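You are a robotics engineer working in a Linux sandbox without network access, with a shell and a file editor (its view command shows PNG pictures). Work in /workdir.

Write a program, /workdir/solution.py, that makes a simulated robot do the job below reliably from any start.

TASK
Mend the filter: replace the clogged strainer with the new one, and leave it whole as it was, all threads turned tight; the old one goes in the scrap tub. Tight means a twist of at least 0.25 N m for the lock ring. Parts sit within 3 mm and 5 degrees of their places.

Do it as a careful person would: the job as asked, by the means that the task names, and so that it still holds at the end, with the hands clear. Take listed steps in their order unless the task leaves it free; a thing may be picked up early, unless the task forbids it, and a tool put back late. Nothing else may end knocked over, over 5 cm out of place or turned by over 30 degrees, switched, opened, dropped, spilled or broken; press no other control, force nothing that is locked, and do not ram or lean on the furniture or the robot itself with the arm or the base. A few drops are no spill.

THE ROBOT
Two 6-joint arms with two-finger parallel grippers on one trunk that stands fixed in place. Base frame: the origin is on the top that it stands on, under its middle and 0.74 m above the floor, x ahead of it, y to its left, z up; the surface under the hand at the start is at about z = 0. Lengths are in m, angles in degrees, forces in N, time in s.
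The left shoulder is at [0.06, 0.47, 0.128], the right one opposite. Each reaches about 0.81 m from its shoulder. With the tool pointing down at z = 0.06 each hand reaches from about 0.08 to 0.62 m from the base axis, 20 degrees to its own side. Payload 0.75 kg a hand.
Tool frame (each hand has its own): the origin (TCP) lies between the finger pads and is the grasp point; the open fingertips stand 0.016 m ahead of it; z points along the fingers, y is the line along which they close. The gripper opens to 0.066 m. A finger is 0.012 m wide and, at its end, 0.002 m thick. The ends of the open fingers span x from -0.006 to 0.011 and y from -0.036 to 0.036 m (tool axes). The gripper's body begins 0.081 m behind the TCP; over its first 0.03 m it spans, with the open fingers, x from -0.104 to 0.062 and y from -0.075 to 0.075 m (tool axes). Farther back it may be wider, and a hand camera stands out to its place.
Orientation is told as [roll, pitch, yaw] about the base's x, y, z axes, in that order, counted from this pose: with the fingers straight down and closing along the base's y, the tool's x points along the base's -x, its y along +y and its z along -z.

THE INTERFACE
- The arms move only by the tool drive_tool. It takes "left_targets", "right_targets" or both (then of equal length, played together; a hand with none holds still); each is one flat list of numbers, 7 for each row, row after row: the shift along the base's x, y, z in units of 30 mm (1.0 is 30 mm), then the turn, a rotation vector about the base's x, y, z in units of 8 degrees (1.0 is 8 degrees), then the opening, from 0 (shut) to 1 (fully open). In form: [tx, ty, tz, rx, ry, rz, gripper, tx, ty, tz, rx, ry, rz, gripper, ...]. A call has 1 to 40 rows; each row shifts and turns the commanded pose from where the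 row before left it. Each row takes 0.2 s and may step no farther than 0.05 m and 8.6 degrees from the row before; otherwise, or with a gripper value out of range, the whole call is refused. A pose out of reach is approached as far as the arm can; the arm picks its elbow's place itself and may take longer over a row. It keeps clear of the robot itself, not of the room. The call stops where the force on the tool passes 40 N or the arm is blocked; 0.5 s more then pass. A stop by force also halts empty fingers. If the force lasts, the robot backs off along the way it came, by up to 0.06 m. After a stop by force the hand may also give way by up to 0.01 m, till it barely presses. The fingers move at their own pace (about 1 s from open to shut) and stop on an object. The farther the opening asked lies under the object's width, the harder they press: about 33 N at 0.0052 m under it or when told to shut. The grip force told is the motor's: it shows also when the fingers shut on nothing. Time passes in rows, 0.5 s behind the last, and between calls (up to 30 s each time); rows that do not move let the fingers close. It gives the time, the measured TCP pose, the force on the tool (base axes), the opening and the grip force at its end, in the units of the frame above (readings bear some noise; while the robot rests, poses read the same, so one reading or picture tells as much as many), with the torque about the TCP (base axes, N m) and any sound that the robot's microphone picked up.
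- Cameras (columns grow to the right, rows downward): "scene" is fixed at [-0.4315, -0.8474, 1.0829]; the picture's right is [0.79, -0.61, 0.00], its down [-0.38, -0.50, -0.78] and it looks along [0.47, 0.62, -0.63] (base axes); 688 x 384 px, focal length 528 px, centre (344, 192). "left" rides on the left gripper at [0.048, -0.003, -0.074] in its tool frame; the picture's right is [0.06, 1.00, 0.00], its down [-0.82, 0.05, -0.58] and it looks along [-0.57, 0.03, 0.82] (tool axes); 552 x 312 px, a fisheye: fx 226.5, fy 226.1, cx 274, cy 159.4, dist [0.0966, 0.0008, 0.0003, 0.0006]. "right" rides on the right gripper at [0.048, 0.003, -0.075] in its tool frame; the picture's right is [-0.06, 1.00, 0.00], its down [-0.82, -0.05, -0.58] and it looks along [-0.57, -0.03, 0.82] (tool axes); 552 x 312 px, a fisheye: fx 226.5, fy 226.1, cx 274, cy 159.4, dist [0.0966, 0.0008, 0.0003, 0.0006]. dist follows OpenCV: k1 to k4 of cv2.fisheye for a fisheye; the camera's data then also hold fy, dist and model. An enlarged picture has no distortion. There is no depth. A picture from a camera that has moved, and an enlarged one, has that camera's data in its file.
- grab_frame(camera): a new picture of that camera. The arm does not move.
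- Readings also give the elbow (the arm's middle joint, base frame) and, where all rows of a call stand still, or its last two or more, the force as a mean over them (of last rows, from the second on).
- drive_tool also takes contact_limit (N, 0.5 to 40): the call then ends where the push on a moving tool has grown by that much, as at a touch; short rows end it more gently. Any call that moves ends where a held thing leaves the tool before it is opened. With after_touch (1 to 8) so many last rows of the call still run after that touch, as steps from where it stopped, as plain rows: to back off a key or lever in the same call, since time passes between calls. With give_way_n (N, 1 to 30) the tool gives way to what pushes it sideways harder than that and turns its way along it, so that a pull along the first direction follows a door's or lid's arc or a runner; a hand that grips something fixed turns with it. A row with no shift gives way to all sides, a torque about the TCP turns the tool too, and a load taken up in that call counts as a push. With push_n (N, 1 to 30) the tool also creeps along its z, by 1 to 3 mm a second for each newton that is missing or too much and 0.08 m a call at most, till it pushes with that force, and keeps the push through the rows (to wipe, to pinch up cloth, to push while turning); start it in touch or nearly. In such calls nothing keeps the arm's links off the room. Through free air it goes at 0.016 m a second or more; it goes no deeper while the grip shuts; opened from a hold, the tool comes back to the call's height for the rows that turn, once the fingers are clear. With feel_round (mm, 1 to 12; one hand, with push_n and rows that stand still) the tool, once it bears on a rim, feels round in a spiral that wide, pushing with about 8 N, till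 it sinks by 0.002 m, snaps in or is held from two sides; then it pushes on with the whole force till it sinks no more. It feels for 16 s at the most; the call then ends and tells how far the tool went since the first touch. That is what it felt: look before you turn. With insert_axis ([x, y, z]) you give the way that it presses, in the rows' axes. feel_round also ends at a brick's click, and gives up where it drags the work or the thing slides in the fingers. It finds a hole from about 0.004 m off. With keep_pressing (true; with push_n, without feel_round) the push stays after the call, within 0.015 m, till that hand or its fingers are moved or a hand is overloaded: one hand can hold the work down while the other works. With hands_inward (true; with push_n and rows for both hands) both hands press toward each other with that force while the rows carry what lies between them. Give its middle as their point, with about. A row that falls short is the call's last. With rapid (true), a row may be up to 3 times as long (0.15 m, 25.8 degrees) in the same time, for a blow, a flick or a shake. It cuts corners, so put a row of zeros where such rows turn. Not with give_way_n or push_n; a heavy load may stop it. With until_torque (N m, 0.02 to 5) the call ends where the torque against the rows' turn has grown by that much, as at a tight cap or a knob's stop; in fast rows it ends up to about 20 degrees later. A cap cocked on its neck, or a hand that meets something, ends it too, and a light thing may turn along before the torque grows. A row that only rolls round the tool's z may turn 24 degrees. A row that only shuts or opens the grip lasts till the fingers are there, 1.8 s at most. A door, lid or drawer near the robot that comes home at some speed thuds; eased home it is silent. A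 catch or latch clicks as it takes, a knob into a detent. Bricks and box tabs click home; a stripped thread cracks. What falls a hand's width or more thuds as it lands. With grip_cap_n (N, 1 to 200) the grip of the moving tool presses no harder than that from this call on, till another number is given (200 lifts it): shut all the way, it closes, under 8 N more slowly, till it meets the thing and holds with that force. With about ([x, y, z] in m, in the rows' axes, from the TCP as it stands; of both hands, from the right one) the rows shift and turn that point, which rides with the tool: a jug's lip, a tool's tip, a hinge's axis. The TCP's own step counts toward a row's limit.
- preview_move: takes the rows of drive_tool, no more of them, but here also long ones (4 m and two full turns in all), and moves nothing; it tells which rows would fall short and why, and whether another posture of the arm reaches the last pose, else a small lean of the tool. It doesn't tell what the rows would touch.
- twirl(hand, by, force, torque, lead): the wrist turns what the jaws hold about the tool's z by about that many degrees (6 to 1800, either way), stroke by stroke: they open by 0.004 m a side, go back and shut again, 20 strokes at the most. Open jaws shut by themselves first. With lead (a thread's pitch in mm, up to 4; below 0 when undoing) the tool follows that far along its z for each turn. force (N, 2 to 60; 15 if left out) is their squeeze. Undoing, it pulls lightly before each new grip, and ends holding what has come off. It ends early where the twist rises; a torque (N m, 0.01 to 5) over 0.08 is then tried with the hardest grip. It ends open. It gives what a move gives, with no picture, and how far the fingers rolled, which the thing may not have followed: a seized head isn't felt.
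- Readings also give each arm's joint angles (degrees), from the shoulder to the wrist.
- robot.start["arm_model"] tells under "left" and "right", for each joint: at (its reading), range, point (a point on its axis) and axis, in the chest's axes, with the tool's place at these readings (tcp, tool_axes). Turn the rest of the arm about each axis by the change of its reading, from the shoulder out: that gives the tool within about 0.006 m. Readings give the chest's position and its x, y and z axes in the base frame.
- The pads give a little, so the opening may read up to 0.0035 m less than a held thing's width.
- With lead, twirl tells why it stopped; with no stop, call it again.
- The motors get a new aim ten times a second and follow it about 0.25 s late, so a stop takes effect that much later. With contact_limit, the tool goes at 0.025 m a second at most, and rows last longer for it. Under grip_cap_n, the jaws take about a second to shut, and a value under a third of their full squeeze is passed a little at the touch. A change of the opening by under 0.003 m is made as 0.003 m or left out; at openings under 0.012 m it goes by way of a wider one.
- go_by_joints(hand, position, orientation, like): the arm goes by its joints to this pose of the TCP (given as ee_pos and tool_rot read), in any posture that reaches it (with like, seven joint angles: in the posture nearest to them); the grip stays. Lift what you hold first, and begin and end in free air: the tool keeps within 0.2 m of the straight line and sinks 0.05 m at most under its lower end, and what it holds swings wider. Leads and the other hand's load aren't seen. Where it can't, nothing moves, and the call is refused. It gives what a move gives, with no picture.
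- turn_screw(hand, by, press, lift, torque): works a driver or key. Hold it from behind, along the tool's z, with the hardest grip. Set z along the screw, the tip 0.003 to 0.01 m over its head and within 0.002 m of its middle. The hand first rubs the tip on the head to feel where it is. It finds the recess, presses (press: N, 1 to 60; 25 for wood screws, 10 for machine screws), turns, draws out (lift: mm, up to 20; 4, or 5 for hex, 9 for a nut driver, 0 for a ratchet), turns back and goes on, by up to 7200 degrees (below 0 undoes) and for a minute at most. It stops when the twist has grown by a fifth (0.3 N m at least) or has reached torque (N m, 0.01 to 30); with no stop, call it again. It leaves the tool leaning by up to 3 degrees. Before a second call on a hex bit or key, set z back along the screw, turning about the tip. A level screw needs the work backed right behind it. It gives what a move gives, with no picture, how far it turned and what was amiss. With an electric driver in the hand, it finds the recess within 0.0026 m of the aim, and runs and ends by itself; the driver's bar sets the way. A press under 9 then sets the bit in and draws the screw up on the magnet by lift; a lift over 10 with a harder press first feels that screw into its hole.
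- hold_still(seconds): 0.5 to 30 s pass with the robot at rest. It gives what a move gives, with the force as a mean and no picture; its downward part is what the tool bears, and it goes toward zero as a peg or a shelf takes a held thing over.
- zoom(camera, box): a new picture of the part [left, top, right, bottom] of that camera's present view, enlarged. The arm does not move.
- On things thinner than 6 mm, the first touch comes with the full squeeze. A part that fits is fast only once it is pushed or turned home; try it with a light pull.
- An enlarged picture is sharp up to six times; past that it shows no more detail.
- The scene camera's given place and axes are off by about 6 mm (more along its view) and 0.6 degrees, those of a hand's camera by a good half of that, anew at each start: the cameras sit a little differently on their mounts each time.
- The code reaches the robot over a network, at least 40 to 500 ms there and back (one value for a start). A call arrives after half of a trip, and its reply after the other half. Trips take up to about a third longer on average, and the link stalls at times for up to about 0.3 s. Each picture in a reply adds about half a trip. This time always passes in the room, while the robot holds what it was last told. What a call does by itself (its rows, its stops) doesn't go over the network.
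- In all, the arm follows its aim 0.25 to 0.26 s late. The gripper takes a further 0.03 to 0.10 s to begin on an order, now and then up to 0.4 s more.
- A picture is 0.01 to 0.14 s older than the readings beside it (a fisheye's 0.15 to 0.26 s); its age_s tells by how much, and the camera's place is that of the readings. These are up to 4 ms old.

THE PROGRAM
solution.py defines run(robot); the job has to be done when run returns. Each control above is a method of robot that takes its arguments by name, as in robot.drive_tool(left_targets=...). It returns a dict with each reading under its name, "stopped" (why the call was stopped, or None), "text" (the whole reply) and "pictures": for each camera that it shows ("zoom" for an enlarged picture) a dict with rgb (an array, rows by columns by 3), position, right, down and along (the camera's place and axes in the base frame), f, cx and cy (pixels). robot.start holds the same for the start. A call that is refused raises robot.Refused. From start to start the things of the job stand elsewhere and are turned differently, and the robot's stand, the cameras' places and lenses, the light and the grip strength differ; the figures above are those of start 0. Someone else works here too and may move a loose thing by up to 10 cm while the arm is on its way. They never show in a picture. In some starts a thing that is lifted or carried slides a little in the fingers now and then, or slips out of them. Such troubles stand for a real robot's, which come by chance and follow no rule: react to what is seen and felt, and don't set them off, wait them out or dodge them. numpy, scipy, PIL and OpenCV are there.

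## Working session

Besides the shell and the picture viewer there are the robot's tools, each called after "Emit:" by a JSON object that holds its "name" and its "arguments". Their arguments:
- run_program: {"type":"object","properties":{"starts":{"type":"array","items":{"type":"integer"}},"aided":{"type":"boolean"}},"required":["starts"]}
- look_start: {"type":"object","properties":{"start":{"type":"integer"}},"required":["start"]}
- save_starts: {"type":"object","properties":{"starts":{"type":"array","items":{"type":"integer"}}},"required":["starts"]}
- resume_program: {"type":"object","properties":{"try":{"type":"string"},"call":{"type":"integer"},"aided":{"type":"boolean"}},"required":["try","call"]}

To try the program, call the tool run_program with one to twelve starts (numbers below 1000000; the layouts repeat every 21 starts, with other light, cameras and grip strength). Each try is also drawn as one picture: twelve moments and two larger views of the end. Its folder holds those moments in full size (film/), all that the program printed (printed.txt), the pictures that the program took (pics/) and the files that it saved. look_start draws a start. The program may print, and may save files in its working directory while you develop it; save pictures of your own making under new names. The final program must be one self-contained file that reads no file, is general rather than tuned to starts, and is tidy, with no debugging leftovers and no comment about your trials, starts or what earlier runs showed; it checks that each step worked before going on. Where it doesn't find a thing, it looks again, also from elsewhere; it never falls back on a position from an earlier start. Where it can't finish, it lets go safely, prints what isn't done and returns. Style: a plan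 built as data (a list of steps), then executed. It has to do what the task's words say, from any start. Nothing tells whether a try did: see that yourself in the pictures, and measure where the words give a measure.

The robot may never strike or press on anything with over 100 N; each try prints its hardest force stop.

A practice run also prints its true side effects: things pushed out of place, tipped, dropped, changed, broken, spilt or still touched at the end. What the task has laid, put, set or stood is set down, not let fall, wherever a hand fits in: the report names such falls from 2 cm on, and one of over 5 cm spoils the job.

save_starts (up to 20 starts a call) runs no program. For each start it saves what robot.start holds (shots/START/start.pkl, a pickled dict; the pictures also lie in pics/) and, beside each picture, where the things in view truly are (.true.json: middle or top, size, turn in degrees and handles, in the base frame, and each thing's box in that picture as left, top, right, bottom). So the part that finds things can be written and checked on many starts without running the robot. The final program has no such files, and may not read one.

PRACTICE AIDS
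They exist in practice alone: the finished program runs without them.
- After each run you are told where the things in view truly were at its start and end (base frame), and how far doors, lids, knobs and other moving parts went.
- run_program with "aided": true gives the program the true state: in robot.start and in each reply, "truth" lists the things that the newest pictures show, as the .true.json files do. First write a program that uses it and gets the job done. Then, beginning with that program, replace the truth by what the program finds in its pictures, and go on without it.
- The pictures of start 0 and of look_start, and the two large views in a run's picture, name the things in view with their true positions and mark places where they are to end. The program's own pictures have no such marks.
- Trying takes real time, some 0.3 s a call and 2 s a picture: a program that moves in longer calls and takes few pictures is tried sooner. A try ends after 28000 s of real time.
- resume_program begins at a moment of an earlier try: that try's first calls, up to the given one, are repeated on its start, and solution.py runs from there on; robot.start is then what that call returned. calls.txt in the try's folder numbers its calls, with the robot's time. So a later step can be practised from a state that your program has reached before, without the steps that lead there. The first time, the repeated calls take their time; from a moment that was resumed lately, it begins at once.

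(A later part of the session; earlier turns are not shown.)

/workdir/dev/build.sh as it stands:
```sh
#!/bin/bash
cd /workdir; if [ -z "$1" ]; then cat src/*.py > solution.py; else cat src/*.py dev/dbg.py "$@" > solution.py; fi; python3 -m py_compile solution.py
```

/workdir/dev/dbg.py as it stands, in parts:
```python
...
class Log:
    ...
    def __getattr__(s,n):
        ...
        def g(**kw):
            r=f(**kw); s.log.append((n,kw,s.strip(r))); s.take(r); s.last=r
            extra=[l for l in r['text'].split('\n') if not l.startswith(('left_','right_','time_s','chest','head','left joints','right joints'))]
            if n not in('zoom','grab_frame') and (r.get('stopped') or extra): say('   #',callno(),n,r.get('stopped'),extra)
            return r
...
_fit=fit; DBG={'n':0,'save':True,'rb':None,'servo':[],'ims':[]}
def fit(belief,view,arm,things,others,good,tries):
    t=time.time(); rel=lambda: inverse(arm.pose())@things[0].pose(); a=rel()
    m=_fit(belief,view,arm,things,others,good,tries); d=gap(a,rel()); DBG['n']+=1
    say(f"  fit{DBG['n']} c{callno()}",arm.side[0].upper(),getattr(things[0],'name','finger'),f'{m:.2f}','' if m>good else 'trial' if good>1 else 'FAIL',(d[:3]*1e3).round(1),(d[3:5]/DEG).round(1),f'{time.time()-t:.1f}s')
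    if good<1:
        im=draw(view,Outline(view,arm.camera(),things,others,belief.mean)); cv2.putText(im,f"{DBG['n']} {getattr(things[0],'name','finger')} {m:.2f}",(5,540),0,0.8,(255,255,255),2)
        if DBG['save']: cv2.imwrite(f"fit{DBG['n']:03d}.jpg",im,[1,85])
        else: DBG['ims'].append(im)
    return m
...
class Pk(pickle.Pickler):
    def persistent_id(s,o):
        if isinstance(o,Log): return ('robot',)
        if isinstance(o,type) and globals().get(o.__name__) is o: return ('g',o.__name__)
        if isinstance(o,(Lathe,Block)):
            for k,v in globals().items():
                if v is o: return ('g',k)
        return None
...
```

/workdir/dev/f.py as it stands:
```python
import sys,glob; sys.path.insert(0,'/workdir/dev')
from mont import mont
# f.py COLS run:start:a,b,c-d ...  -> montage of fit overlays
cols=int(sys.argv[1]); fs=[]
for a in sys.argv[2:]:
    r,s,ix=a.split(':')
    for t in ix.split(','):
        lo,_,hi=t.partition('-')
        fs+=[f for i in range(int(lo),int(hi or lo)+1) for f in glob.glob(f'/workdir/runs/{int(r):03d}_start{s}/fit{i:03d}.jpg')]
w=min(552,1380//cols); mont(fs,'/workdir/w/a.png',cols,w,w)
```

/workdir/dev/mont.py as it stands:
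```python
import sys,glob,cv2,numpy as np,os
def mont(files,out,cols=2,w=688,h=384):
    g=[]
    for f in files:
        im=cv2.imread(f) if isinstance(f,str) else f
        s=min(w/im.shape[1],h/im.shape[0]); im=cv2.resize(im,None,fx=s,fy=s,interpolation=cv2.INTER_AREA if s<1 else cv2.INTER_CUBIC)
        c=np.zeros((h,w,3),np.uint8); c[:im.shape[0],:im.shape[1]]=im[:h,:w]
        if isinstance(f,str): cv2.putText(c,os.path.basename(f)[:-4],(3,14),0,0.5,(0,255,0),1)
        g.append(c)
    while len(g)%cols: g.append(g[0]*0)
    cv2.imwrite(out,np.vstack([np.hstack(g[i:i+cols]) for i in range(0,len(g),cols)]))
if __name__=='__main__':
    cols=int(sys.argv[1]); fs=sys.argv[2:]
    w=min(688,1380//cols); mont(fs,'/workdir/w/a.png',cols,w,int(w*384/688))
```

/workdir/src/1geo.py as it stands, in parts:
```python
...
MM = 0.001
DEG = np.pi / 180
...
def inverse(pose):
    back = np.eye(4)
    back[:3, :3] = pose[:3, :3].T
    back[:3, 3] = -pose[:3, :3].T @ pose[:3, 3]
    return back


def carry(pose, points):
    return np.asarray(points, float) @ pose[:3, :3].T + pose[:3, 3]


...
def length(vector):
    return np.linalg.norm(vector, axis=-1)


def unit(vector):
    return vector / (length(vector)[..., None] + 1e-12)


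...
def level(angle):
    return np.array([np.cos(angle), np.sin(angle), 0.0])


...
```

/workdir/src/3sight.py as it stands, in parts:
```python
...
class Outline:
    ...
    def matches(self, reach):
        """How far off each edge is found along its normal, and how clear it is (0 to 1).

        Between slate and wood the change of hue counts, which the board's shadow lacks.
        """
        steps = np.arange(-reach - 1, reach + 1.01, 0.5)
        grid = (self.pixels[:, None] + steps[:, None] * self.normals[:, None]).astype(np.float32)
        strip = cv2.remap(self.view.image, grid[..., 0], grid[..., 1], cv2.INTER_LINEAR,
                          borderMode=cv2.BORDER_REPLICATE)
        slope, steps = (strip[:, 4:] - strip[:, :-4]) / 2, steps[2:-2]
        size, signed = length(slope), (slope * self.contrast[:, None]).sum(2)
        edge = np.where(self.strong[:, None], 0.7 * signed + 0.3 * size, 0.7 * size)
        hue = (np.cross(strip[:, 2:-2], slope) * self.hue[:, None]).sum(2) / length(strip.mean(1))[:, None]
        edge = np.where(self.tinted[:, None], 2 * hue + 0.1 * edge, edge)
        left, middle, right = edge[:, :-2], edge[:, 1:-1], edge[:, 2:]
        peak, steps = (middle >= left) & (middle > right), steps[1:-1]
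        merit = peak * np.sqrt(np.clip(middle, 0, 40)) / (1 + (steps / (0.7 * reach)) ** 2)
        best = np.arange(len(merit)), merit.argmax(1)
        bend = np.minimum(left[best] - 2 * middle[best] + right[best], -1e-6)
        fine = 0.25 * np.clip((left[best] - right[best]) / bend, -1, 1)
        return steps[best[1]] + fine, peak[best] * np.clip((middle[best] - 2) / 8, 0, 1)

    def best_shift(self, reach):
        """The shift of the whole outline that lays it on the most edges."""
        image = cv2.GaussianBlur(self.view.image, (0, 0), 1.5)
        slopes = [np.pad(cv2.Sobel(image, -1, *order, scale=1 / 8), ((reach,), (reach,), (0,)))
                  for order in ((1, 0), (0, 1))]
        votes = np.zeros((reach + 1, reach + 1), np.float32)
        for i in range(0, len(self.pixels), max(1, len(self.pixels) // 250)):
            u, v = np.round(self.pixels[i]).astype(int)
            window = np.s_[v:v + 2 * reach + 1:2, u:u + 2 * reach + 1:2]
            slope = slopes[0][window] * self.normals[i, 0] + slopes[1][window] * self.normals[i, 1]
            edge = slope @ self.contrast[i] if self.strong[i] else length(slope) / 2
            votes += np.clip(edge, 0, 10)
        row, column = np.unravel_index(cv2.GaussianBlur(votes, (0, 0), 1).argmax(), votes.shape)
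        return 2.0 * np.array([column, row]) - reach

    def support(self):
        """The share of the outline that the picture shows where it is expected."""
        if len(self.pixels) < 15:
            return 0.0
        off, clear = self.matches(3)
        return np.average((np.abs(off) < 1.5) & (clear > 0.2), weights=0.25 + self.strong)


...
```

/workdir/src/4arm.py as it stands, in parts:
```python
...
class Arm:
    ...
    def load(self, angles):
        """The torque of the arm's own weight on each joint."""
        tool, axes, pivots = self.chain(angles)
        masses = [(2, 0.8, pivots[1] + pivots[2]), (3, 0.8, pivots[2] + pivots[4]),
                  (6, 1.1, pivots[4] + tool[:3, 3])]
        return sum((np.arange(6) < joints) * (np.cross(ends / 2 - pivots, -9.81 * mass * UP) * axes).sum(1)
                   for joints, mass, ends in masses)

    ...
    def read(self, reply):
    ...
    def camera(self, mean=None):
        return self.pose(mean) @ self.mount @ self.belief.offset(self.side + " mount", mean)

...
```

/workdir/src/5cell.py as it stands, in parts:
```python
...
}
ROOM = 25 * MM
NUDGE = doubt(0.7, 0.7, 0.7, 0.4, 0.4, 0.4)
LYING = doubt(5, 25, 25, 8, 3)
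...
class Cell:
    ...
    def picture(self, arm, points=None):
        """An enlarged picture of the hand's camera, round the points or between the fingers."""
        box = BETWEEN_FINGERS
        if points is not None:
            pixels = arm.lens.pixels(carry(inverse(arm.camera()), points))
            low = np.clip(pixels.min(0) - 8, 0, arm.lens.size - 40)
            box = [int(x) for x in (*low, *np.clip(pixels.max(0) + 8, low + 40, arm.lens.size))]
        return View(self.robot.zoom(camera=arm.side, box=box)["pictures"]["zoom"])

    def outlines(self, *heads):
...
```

```bash
cd /workdir; python3 dev/f.py 3 20:12:15,20,26 20:5:29,30 20:0:36; grep "truth" runs/020_start5/out.txt | cut -c1-220; grep "^\[\|fit" runs/020_start5/out.txt | sed -n '38,56p' | cut -c1-170
```

```text
   truth filter canister [281  90  58] y-99 t0 | strainer [ 261 -259   69] y-50 t0 | filter lid [281  90 136] y-99 t0 | lock ring [281  90 112] y-99 t0 | red magnet [281  90 111] y-99 t0
   truth filter canister [281  90  58] y-99 t0 | strainer [ 261 -259   69] y-50 t0 | filter lid [281  90 136] y-99 t0 | lock ring [281  90 112] y-99 t0 | red magnet [281  90 111] y-99 t0
   truth filter canister [284  88  58] y-98 t0 | strainer [ 261 -259   69] y-50 t0 | filter lid [284  88 136] y-92 t0 | lock ring [284  88 121] y-146 t0 | red magnet [284  88 111] y-92 t0
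   truth filter canister [284  88  58] y-98 t0 | strainer [ 261 -259   69] y-50 t0 | filter lid [284  88 136] y-92 t0 | lock ring [284  88 121] y-146 t0 | red magnet [284  88 111] y-92 t0
[82] gripped left p [280.8  91.4 128.1] miss [-0.2  0.3 -0.1] [-0.   0.1 -0.4] F [-2.3  3.8 -0.3] T [-0.14 -0.04 -0.03] o 58.8
[83] turned, ring 106.2 left p [281.9  91.1 129.3] miss [ 1.1 -0.3 -0. ] [-0.3  0.2 -0.3] F [ 0.5 -0.9 -6.2] T [-0.05 -0.29 -0.09] o 58.8
  fit26 c86 L canister 0.51  [-0.2 -0.   0.2] [ 0.  -0.1] 1.7s
[89] gripped left p [281.3  90.3 128.1] miss [ 0.4 -0.8 -0.2] [-0.2 -0.1 -0.2] F [-1.5  1.4 -0. ] T [ 0.08 -0.11  0.02] o 58.8
[90] turned, ring 106.3 left p [281.9  91.8 129.9] miss [0.6 1.5 0.6] [ 0.3  0.1 -0.4] F [0.1 2.2 0.2] T [ 0.16  0.   -0.07] o 58.8
  fit27 c93 L canister 0.50  [-0.8  0.4  0. ] [ 0.  -0.1] 1.7s
[96] gripped left p [282.   90.6 129.6] miss [ 0.5 -0.4  1.3] [-0.3 -0.2 -0.2] F [ 2.7 -3.9  0. ] T [ 0.02 -0.01  0.02] o 58.5
[97] turned, ring 106.3 left p [281.8  92.2 131.8] miss [-0.2  1.6  1. ] [-0.2 -0.   0. ] F [-0.4  2.8 -2.4] T [-0.02 -0.03 -0.1 ] o 58.5
  fit28 c100 L canister 0.60  [-0.2  0.1  0.1] [ 0. -0.] 1.8s
[102] gripped left p [281.8  90.6 132.9] miss [ 0.2 -0.4  1.2] [-0.2  0.1 -0.3] F [-0.3  0.2 -0.5] T [-0.02 -0.02  0.04] o 58.2
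[103] turned, ring 109.7 left p [283.8  89.1 138.7] miss [ 1.9 -1.4  4.7] [-0.8 -0.2  0.1] F [ 0.9  0.7 -1.7] T [ 0.04  0.05 -0.04] o 58.2
  fit29 c112 L canister 0.74  [ 1.8 -1.6 -0.2] [0.2 0.3] 0.5s
  fit30 c115 R canister 0.55  [-1.8  0.6 -1.1] [ 0.  -0.1] 1.6s
  fit31 c117 R canister 0.58  [ 0.2 -0.1  0. ] [0. 0.] 1.6s
  fit32 c119 R canister 0.59  [0.1 0.1 0.1] [ 0. -0.] 1.6s
  fit33 c121 R canister 0.61  [ 0.3 -0.4 -0. ] [0. 0.] 1.6s
  fit34 c128 R lid 0.54  [-1.2  0.1  0.5] [-0.2 -1.1] 0.8s
  fit35 c128 R canister 0.04 FAIL [0. 0. 0.] [0. 0.] 0.4s
  fit36 c129 L canister 0.04 FAIL [0. 0. 0.] [0. 0.] 0.6s
```

View /workdir/w/a.png

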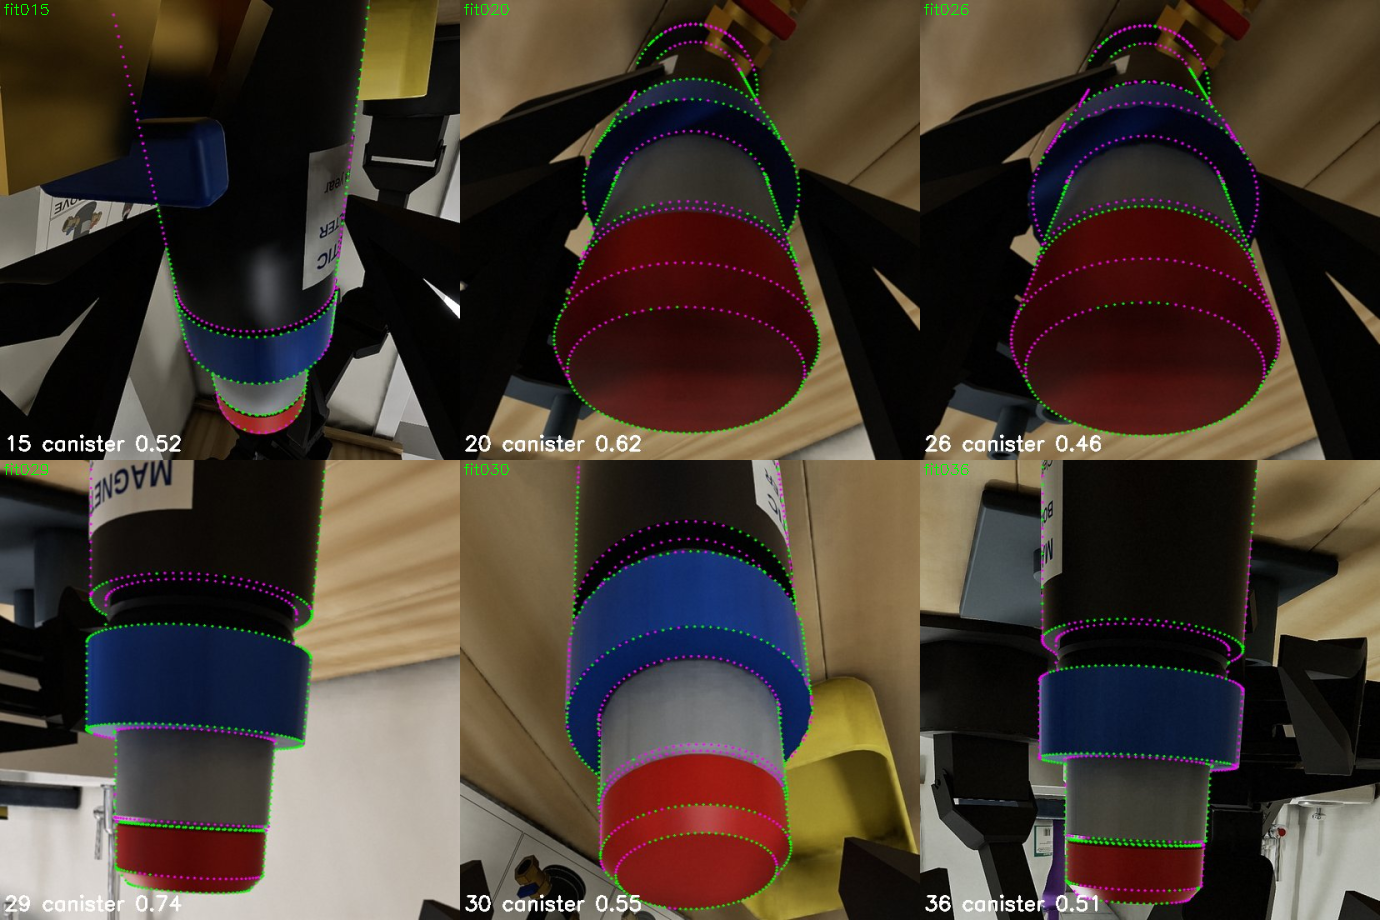

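```bash
cd /workdir; cat > dev/tru.py <<'E'
import sys,pickle,glob
run,start,*names=sys.argv[1:]
log=pickle.load(open(f'/workdir/runs/{int(run):03d}_start{start}/log.pkl','rb')); last=None
for i,(n,kw,r) in enumerate(log):
    T={t['name']:t for t in r.get('truth') or [] if 'centre' in t}
    s=' | '.join(f"{k} {[round(x*1e3) for x in t['centre']]} y{t['yaw']:.0f} t{t['tilt']}" for q in names for k,t in T.items() if q in k)
    if s and s!=last: print(i,s); last=s
E
python3 dev/tru.py 20 5 canister ring lid;  python3 dev/tru.py 20 0 canister ring | head -24; python3 dev/tru.py 20 12 canister ring
```

```text
0 filter canister [281, 90, 58] y-99 t0 | lock ring [281, 90, 112] y-99 t0 | filter lid [281, 90, 136] y-99 t0
26 filter canister [281, 90, 58] y-98 t0 | lock ring [281, 90, 112] y-98 t0 | filter lid [281, 90, 136] y-98 t0
32 filter canister [281, 90, 58] y-98 t0 | lock ring [281, 90, 112] y-98 t0 | filter lid [280, 90, 136] y-98 t0
43 filter canister [281, 90, 58] y-98 t0 | lock ring [281, 90, 112] y-98 t0 | filter lid [281, 90, 136] y-98 t0
44 filter canister [283, 89, 58] y-99 t1 | lock ring [284, 88, 114] y42 t1 | filter lid [284, 88, 136] y-99 t1
45 filter canister [283, 89, 58] y-98 t1 | lock ring [283, 89, 114] y42 t1 | filter lid [283, 88, 136] y-98 t1
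46 filter canister [283, 89, 58] y-98 t0 | lock ring [283, 89, 114] y42 t0 | filter lid [283, 89, 136] y-98 t0
48 filter canister [283, 89, 58] y-98 t0 | lock ring [282, 89, 114] y42 t0 | filter lid [282, 89, 136] y-98 t0
51 filter canister [283, 89, 58] y-98 t0 | lock ring [283, 89, 115] y-178 t0 | filter lid [283, 89, 136] y-98 t0
57 filter canister [281, 89, 58] y-98 t0 | lock ring [281, 90, 116] y-39 t0 | filter lid [281, 90, 136] y-98 t0
59 filter canister [281, 89, 58] y-98 t0 | lock ring [281, 89, 116] y-39 t0 | filter lid [281, 89, 136] y-98 t0
63 filter canister [282, 89, 58] y-98 t0 | lock ring [282, 89, 117] y100 t0 | filter lid [282, 89, 136] y-98 t0
65 filter canister [282, 89, 58] y-98 t0 | lock ring [282, 89, 117] y101 t0 | filter lid [282, 89, 136] y-98 t0
69 filter canister [282, 89, 58] y-98 t0 | lock ring [282, 89, 117] y100 t0 | filter lid [282, 89, 136] y-98 t0
70 filter canister [282, 89, 59] y-98 t0 | lock ring [281, 89, 119] y-120 t0 | filter lid [281, 90, 136] y-98 t0
71 filter canister [282, 89, 58] y-98 t0 | lock ring [281, 89, 118] y-120 t0 | filter lid [281, 90, 136] y-98 t0
72 filter canister [283, 89, 58] y-98 t0 | lock ring [283, 89, 118] y-133 t0 | filter lid [283, 89, 136] y-98 t0
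77 filter canister [283, 88, 58] y-98 t0 | lock ring [283, 88, 119] y6 t0 | filter lid [283, 88, 136] y-98 t0
78 filter canister [283, 89, 58] y-98 t0 | lock ring [283, 88, 119] y6 t0 | filter lid [283, 88, 136] y-98 t0
82 filter canister [283, 89, 58] y-98 t0 | lock ring [283, 89, 119] y6 t0 | filter lid [283, 88, 136] y-98 t0
83 filter canister [284, 88, 58] y-98 t0 | lock ring [284, 88, 121] y146 t0 | filter lid [284, 88, 136] y-98 t0
84 filter canister [283, 89, 58] y-98 t0 | lock ring [283, 88, 120] y146 t0 | filter lid [283, 88, 136] y-98 t0
85 filter canister [283, 89, 58] y-98 t0 | lock ring [283, 89, 120] y146 t0 | filter lid [283, 89, 136] y-98 t0
90 filter canister [284, 88, 58] y-98 t0 | lock ring [284, 88, 122] y-74 t0 | filter lid [284, 88, 136] y-98 t0
91 filter canister [284, 88, 58] y-98 t0 | lock ring [284, 88, 121] y-74 t0 | filter lid [284, 88, 136] y-98 t0
96 filter canister [284, 88, 58] y-98 t0 | lock ring [283, 89, 121] y-73 t0 | filter lid [284, 88, 136] y-98 t0
97 filter canister [284, 88, 58] y-98 t0 | lock ring [284, 88, 124] y67 t1 | filter lid [284, 88, 136] y-98 t0
98 filter canister [284, 88, 58] y-98 t0 | lock ring [283, 88, 121] y86 t0 | filter lid [284, 88, 136] y-98 t0
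99 filter canister [284, 88, 58] y-98 t0 | lock ring [284, 88, 121] y86 t0 | filter lid [283, 88, 136] y-98 t0
102 filter canister [284, 88, 58] y-98 t0 | lock ring [284, 88, 122] y86 t0 | filter lid [283, 88, 136] y-98 t0
103 filter canister [284, 88, 58] y-98 t0 | lock ring [286, 86, 127] y-134 t1 | filter lid [285, 86, 136] y-95 t0
104 filter canister [284, 88, 58] y-98 t0 | lock ring [284, 88, 121] y-137 t0 | filter lid [283, 89, 136] y-92 t0
105 filter canister [284, 88, 58] y-98 t0 | lock ring [284, 88, 121] y-146 t0 | filter lid [284, 88, 136] y-92 t0
126 filter canister [284, 87, 58] y-98 t0 | lock ring [284, 87, 121] y-147 t0 | filter lid [284, 87, 144] y-92 t0
127 filter canister [286, 86, 147] y-98 t1 | lock ring [285, 87, 210] y-146 t1 | filter lid [286, 87, 233] y-92 t1
129 filter canister [286, 86, 147] y-98 t1 | lock ring [286, 87, 210] y-146 t1 | filter lid [286, 87, 234] y-92 t1
130 filter canister [289, 72, 130] y-99 t3 | lock ring [290, 76, 193] y-147 t3 | filter lid [290, 78, 217] y-93 t4
0 filter canister [129, 23, 58] y-78 t0 | lock ring [129, 23, 112] y-78 t0
33 filter canister [129, 23, 58] y-79 t0 | lock ring [129, 23, 112] y-79 t0
34 filter canister [130, 23, 58] y-79 t0 | lock ring [130, 23, 112] y-79 t0
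52 filter canister [130, 23, 58] y-78 t0 | lock ring [130, 23, 113] y7 t0
53 filter canister [130, 23, 58] y-78 t0 | lock ring [130, 23, 113] y8 t0
57 filter canister [130, 23, 58] y-79 t0 | lock ring [130, 23, 113] y7 t0
58 filter canister [130, 23, 58] y-78 t0 | lock ring [130, 23, 114] y93 t0
64 filter canister [130, 23, 58] y-78 t0 | lock ring [131, 23, 115] y178 t0
70 filter canister [130, 23, 58] y-78 t0 | lock ring [130, 23, 115] y-96 t0
77 filter canister [131, 23, 58] y-78 t0 | lock ring [131, 23, 116] y-9 t0
81 filter canister [130, 23, 58] y-78 t0 | lock ring [131, 23, 116] y-9 t0
83 filter canister [131, 23, 58] y-78 t0 | lock ring [131, 23, 117] y77 t0
89 filter canister [131, 23, 58] y-78 t1 | lock ring [131, 23, 118] y163 t1
91 filter canister [131, 23, 58] y-78 t0 | lock ring [131, 23, 118] y163 t0
93 filter canister [131, 23, 58] y-78 t0 | lock ring [131, 23, 117] y163 t0
94 filter canister [131, 23, 58] y-78 t0 | lock ring [131, 23, 118] y-111 t0
95 filter canister [131, 23, 58] y-78 t0 | lock ring [131, 23, 118] y-112 t0
96 filter canister [131, 23, 58] y-78 t0 | lock ring [131, 23, 118] y-111 t0
100 filter canister [131, 23, 58] y-78 t0 | lock ring [131, 23, 118] y-112 t0
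101 filter canister [131, 23, 58] y-78 t0 | lock ring [131, 23, 119] y-25 t0
108 filter canister [131, 23, 58] y-78 t0 | lock ring [131, 23, 119] y60 t0
115 filter canister [131, 23, 58] y-78 t0 | lock ring [131, 23, 120] y146 t0
122 filter canister [131, 23, 58] y-78 t0 | lock ring [131, 23, 121] y-128 t0
123 filter canister [133, 23, 58] y-78 t0 | lock ring [133, 22, 121] y-132 t0
0 filter canister [186, 79, 58] y-86 t0 | lock ring [186, 79, 112] y-86 t0
28 filter canister [185, 79, 58] y-86 t0 | lock ring [185, 79, 112] y-86 t0
45 filter canister [185, 79, 58] y-86 t0 | lock ring [185, 79, 113] y51 t0
51 filter canister [185, 79, 58] y-86 t0 | lock ring [185, 79, 113] y50 t0
52 filter canister [184, 80, 58] y-86 t0 | lock ring [185, 80, 115] y-171 t0
53 filter canister [184, 80, 58] y-86 t0 | lock ring [184, 80, 115] y-171 t0
56 filter canister [184, 80, 58] y-86 t0 | lock ring [184, 80, 115] y-170 t0
58 filter canister [184, 80, 58] y-86 t0 | lock ring [184, 80, 115] y-171 t0
59 filter canister [186, 79, 58] y-86 t0 | lock ring [186, 79, 116] y-31 t0
64 filter canister [185, 79, 58] y-86 t0 | lock ring [186, 79, 116] y-31 t0
65 filter canister [186, 79, 58] y-86 t0 | lock ring [186, 79, 116] y-31 t0
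66 filter canister [185, 79, 58] y-86 t0 | lock ring [186, 79, 117] y108 t0
68 filter canister [185, 79, 58] y-86 t0 | lock ring [185, 79, 117] y108 t0
72 filter canister [185, 79, 58] y-86 t0 | lock ring [186, 79, 118] y-113 t0
74 filter canister [185, 79, 58] y-86 t0 | lock ring [185, 79, 118] y-113 t0
78 filter canister [185, 79, 58] y-86 t0 | lock ring [185, 80, 119] y26 t0
80 filter canister [185, 79, 58] y-86 t0 | lock ring [185, 79, 119] y26 t0
84 filter canister [185, 79, 59] y-86 t1 | lock ring [186, 80, 120] y17 t1
```

```bash
cd /workdir; python3 dev/f.py 4 20:0:60,63,65,69,80,86,97,99,101,102,103,108
```

```text
(no output)
```

View /workdir/w/a.png

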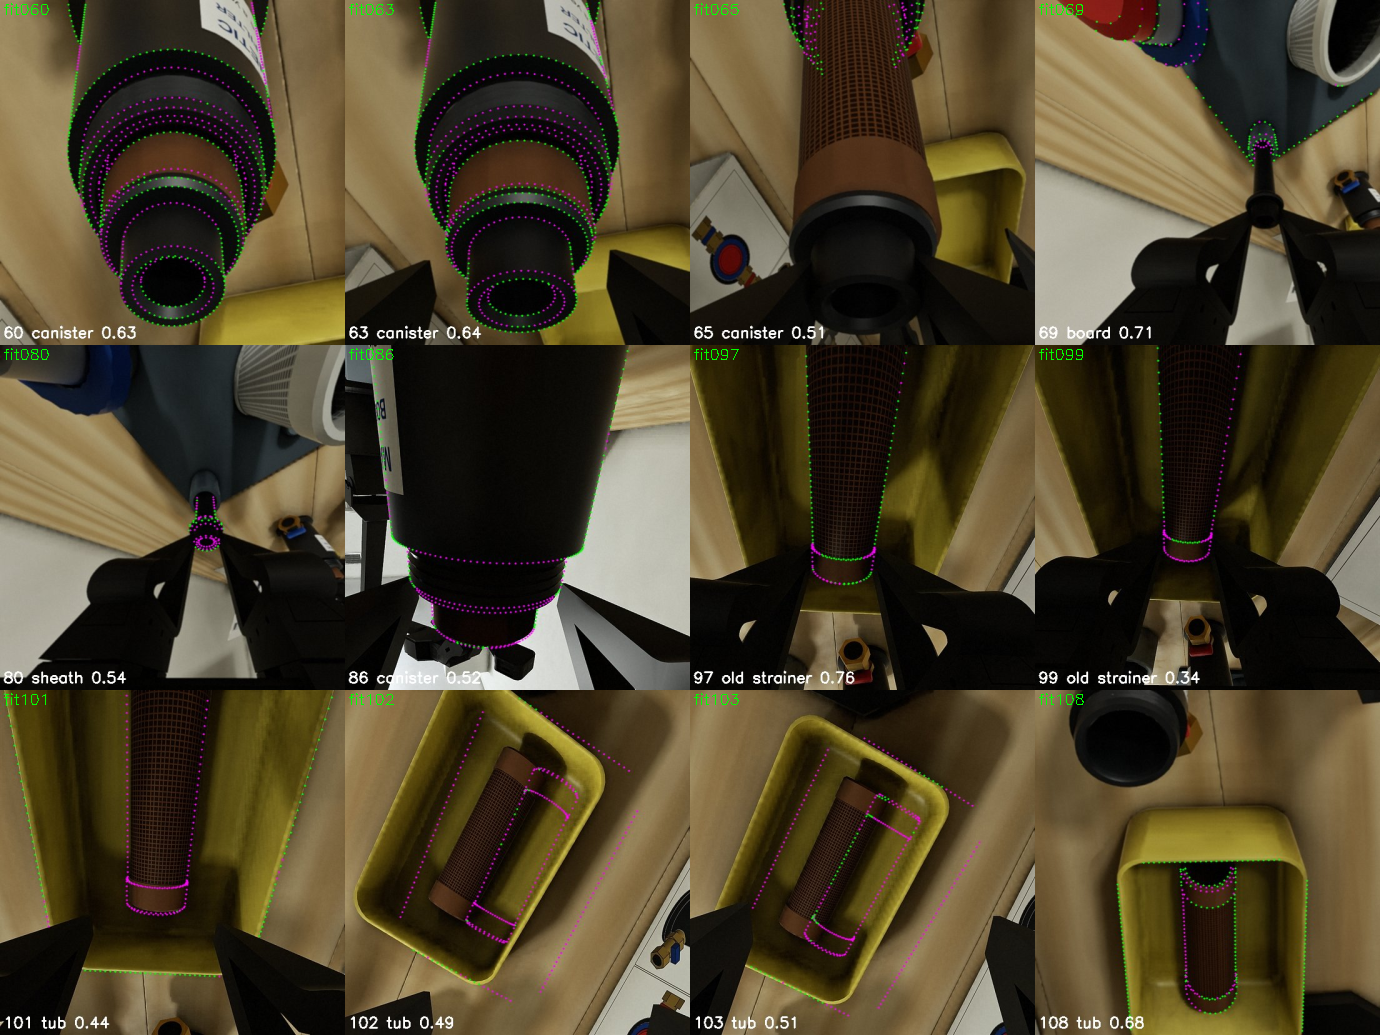

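```bash
cd /workdir; python3 - <<'E'
s=open('src/3sight.py').read()
old=s[s.index("        steps = np.arange(-reach - 1, reach + 1.01, 0.5)"):s.index("    def best_shift")]
new='''        steps = np.arange(-reach - 1, reach + 1.01, 0.5)
        grid = self.pixels[:, None] + steps[:, None] * self.normals[:, None]
        along = self.normals[:, None, ::-1] * [1, -1]
        strip = np.mean([cv2.remap(self.view.image, (grid + side * along).astype(np.float32), None,
                                   cv2.INTER_LINEAR, borderMode=cv2.BORDER_REPLICATE)
                         for side in (-2, 0, 2)], axis=0)
        slope, steps = (strip[:, 4:] - strip[:, :-4]) / 2, steps[2:-2]
        size, signed = length(slope), (slope * self.contrast[:, None]).sum(2)
        edge = size * 0.7 + np.where(self.strong[:, None], 0.3 * signed + 0.2 * signed.clip(None, 0), 0)
        light = length(strip.mean(1))
        hue = (np.cross(strip[:, 2:-2], slope) * self.hue[:, None]).sum(2) / (light[:, None] + 1)
        edge = np.where(self.tinted[:, None], 2 * hue + 0.1 * edge, edge)
        left, middle, right = edge[:, :-2], edge[:, 1:-1], edge[:, 2:]
        peak, steps = (middle >= left) & (middle > right), steps[1:-1]
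        merit = peak * np.sqrt(np.clip(middle, 0, 40)) / (1 + (steps / (0.7 * reach)) ** 2)
        best = np.arange(len(merit)), merit.argmax(1)
        bend = np.minimum(left[best] - 2 * middle[best] + right[best], -1e-6)
        fine = 0.25 * np.clip((left[best] - right[best]) / bend, -1, 1)
        faint = 0.9 + 0.008 * light
        return steps[best[1]] + fine, peak[best] * np.clip((middle[best] / faint - 1) / 4, 0, 1)

'''
s=s.replace(old,new).replace("weights=0.25 + self.strong","weights=0.15 + self.strong")
open('src/3sight.py','w').write(s)
s=open('src/5cell.py').read()
old=s[s.index("        if points is not None:\n            pixels"):s.index("            low = np.clip(pixels.min(0)")]
new='''        if points is not None:
            seen = carry(inverse(arm.camera()), points)
            middle = unit(unit(seen).mean(0)) * np.median(length(seen))
            field = [middle + FIELD / 2 * level(angle) for angle in np.arange(4) * 90 * DEG]
            pixels = arm.lens.pixels(np.vstack([seen, field]))
'''
s=s.replace(old,new).replace("ROOM = 25 * MM\n","FIELD = 110 * MM\nROOM = 25 * MM\n")
open('src/5cell.py','w').write(s)
s=open('dev/dbg.py').read()
s=s.replace("r=f(**kw); s.log.append","r=f(**kw); s.npic+=n in('zoom','grab_frame'); s.log.append")
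s=s.replace("    m=_fit(belief,view,arm,things,others,good,tries); d=","""    if DBG['save'] and DBG.get('rec') and good<1:
        with open(f"rec{DBG['n']+1:03d}.pkl",'wb') as f: Pk(f).dump((DBG['rb'].npic,belief,arm,things,others,good,tries,dict(DBG['rb'].truth)))
    m=_fit(belief,view,arm,things,others,good,tries); d=""")
s=s.replace("        if isinstance(o,Log): return ('robot',)","        if isinstance(o,Log): return ('robot',)\n        if isinstance(o,np.ndarray) and o.ndim==3 and o.size>100000: return ('robot',)")
open('dev/dbg.py','w').write(s)
E
grep -n "lens" src/*.py
```

```text
src/3sight.py:43:    """A picture with its lens; points and rays are in the camera's frame."""
src/4arm.py:52:        self.lens = View(robot.start["pictures"][side])
src/4arm.py:53:        self.mount = inverse(self.told) @ self.lens.told
src/5cell.py:63:            pixels = arm.lens.pixels(np.vstack([seen, field]))
src/5cell.py:64:            low = np.clip(pixels.min(0) - 8, 0, arm.lens.size - 40)
src/5cell.py:65:            box = [int(x) for x in (*low, *np.clip(pixels.max(0) + 8, low + 40, arm.lens.size))]
```

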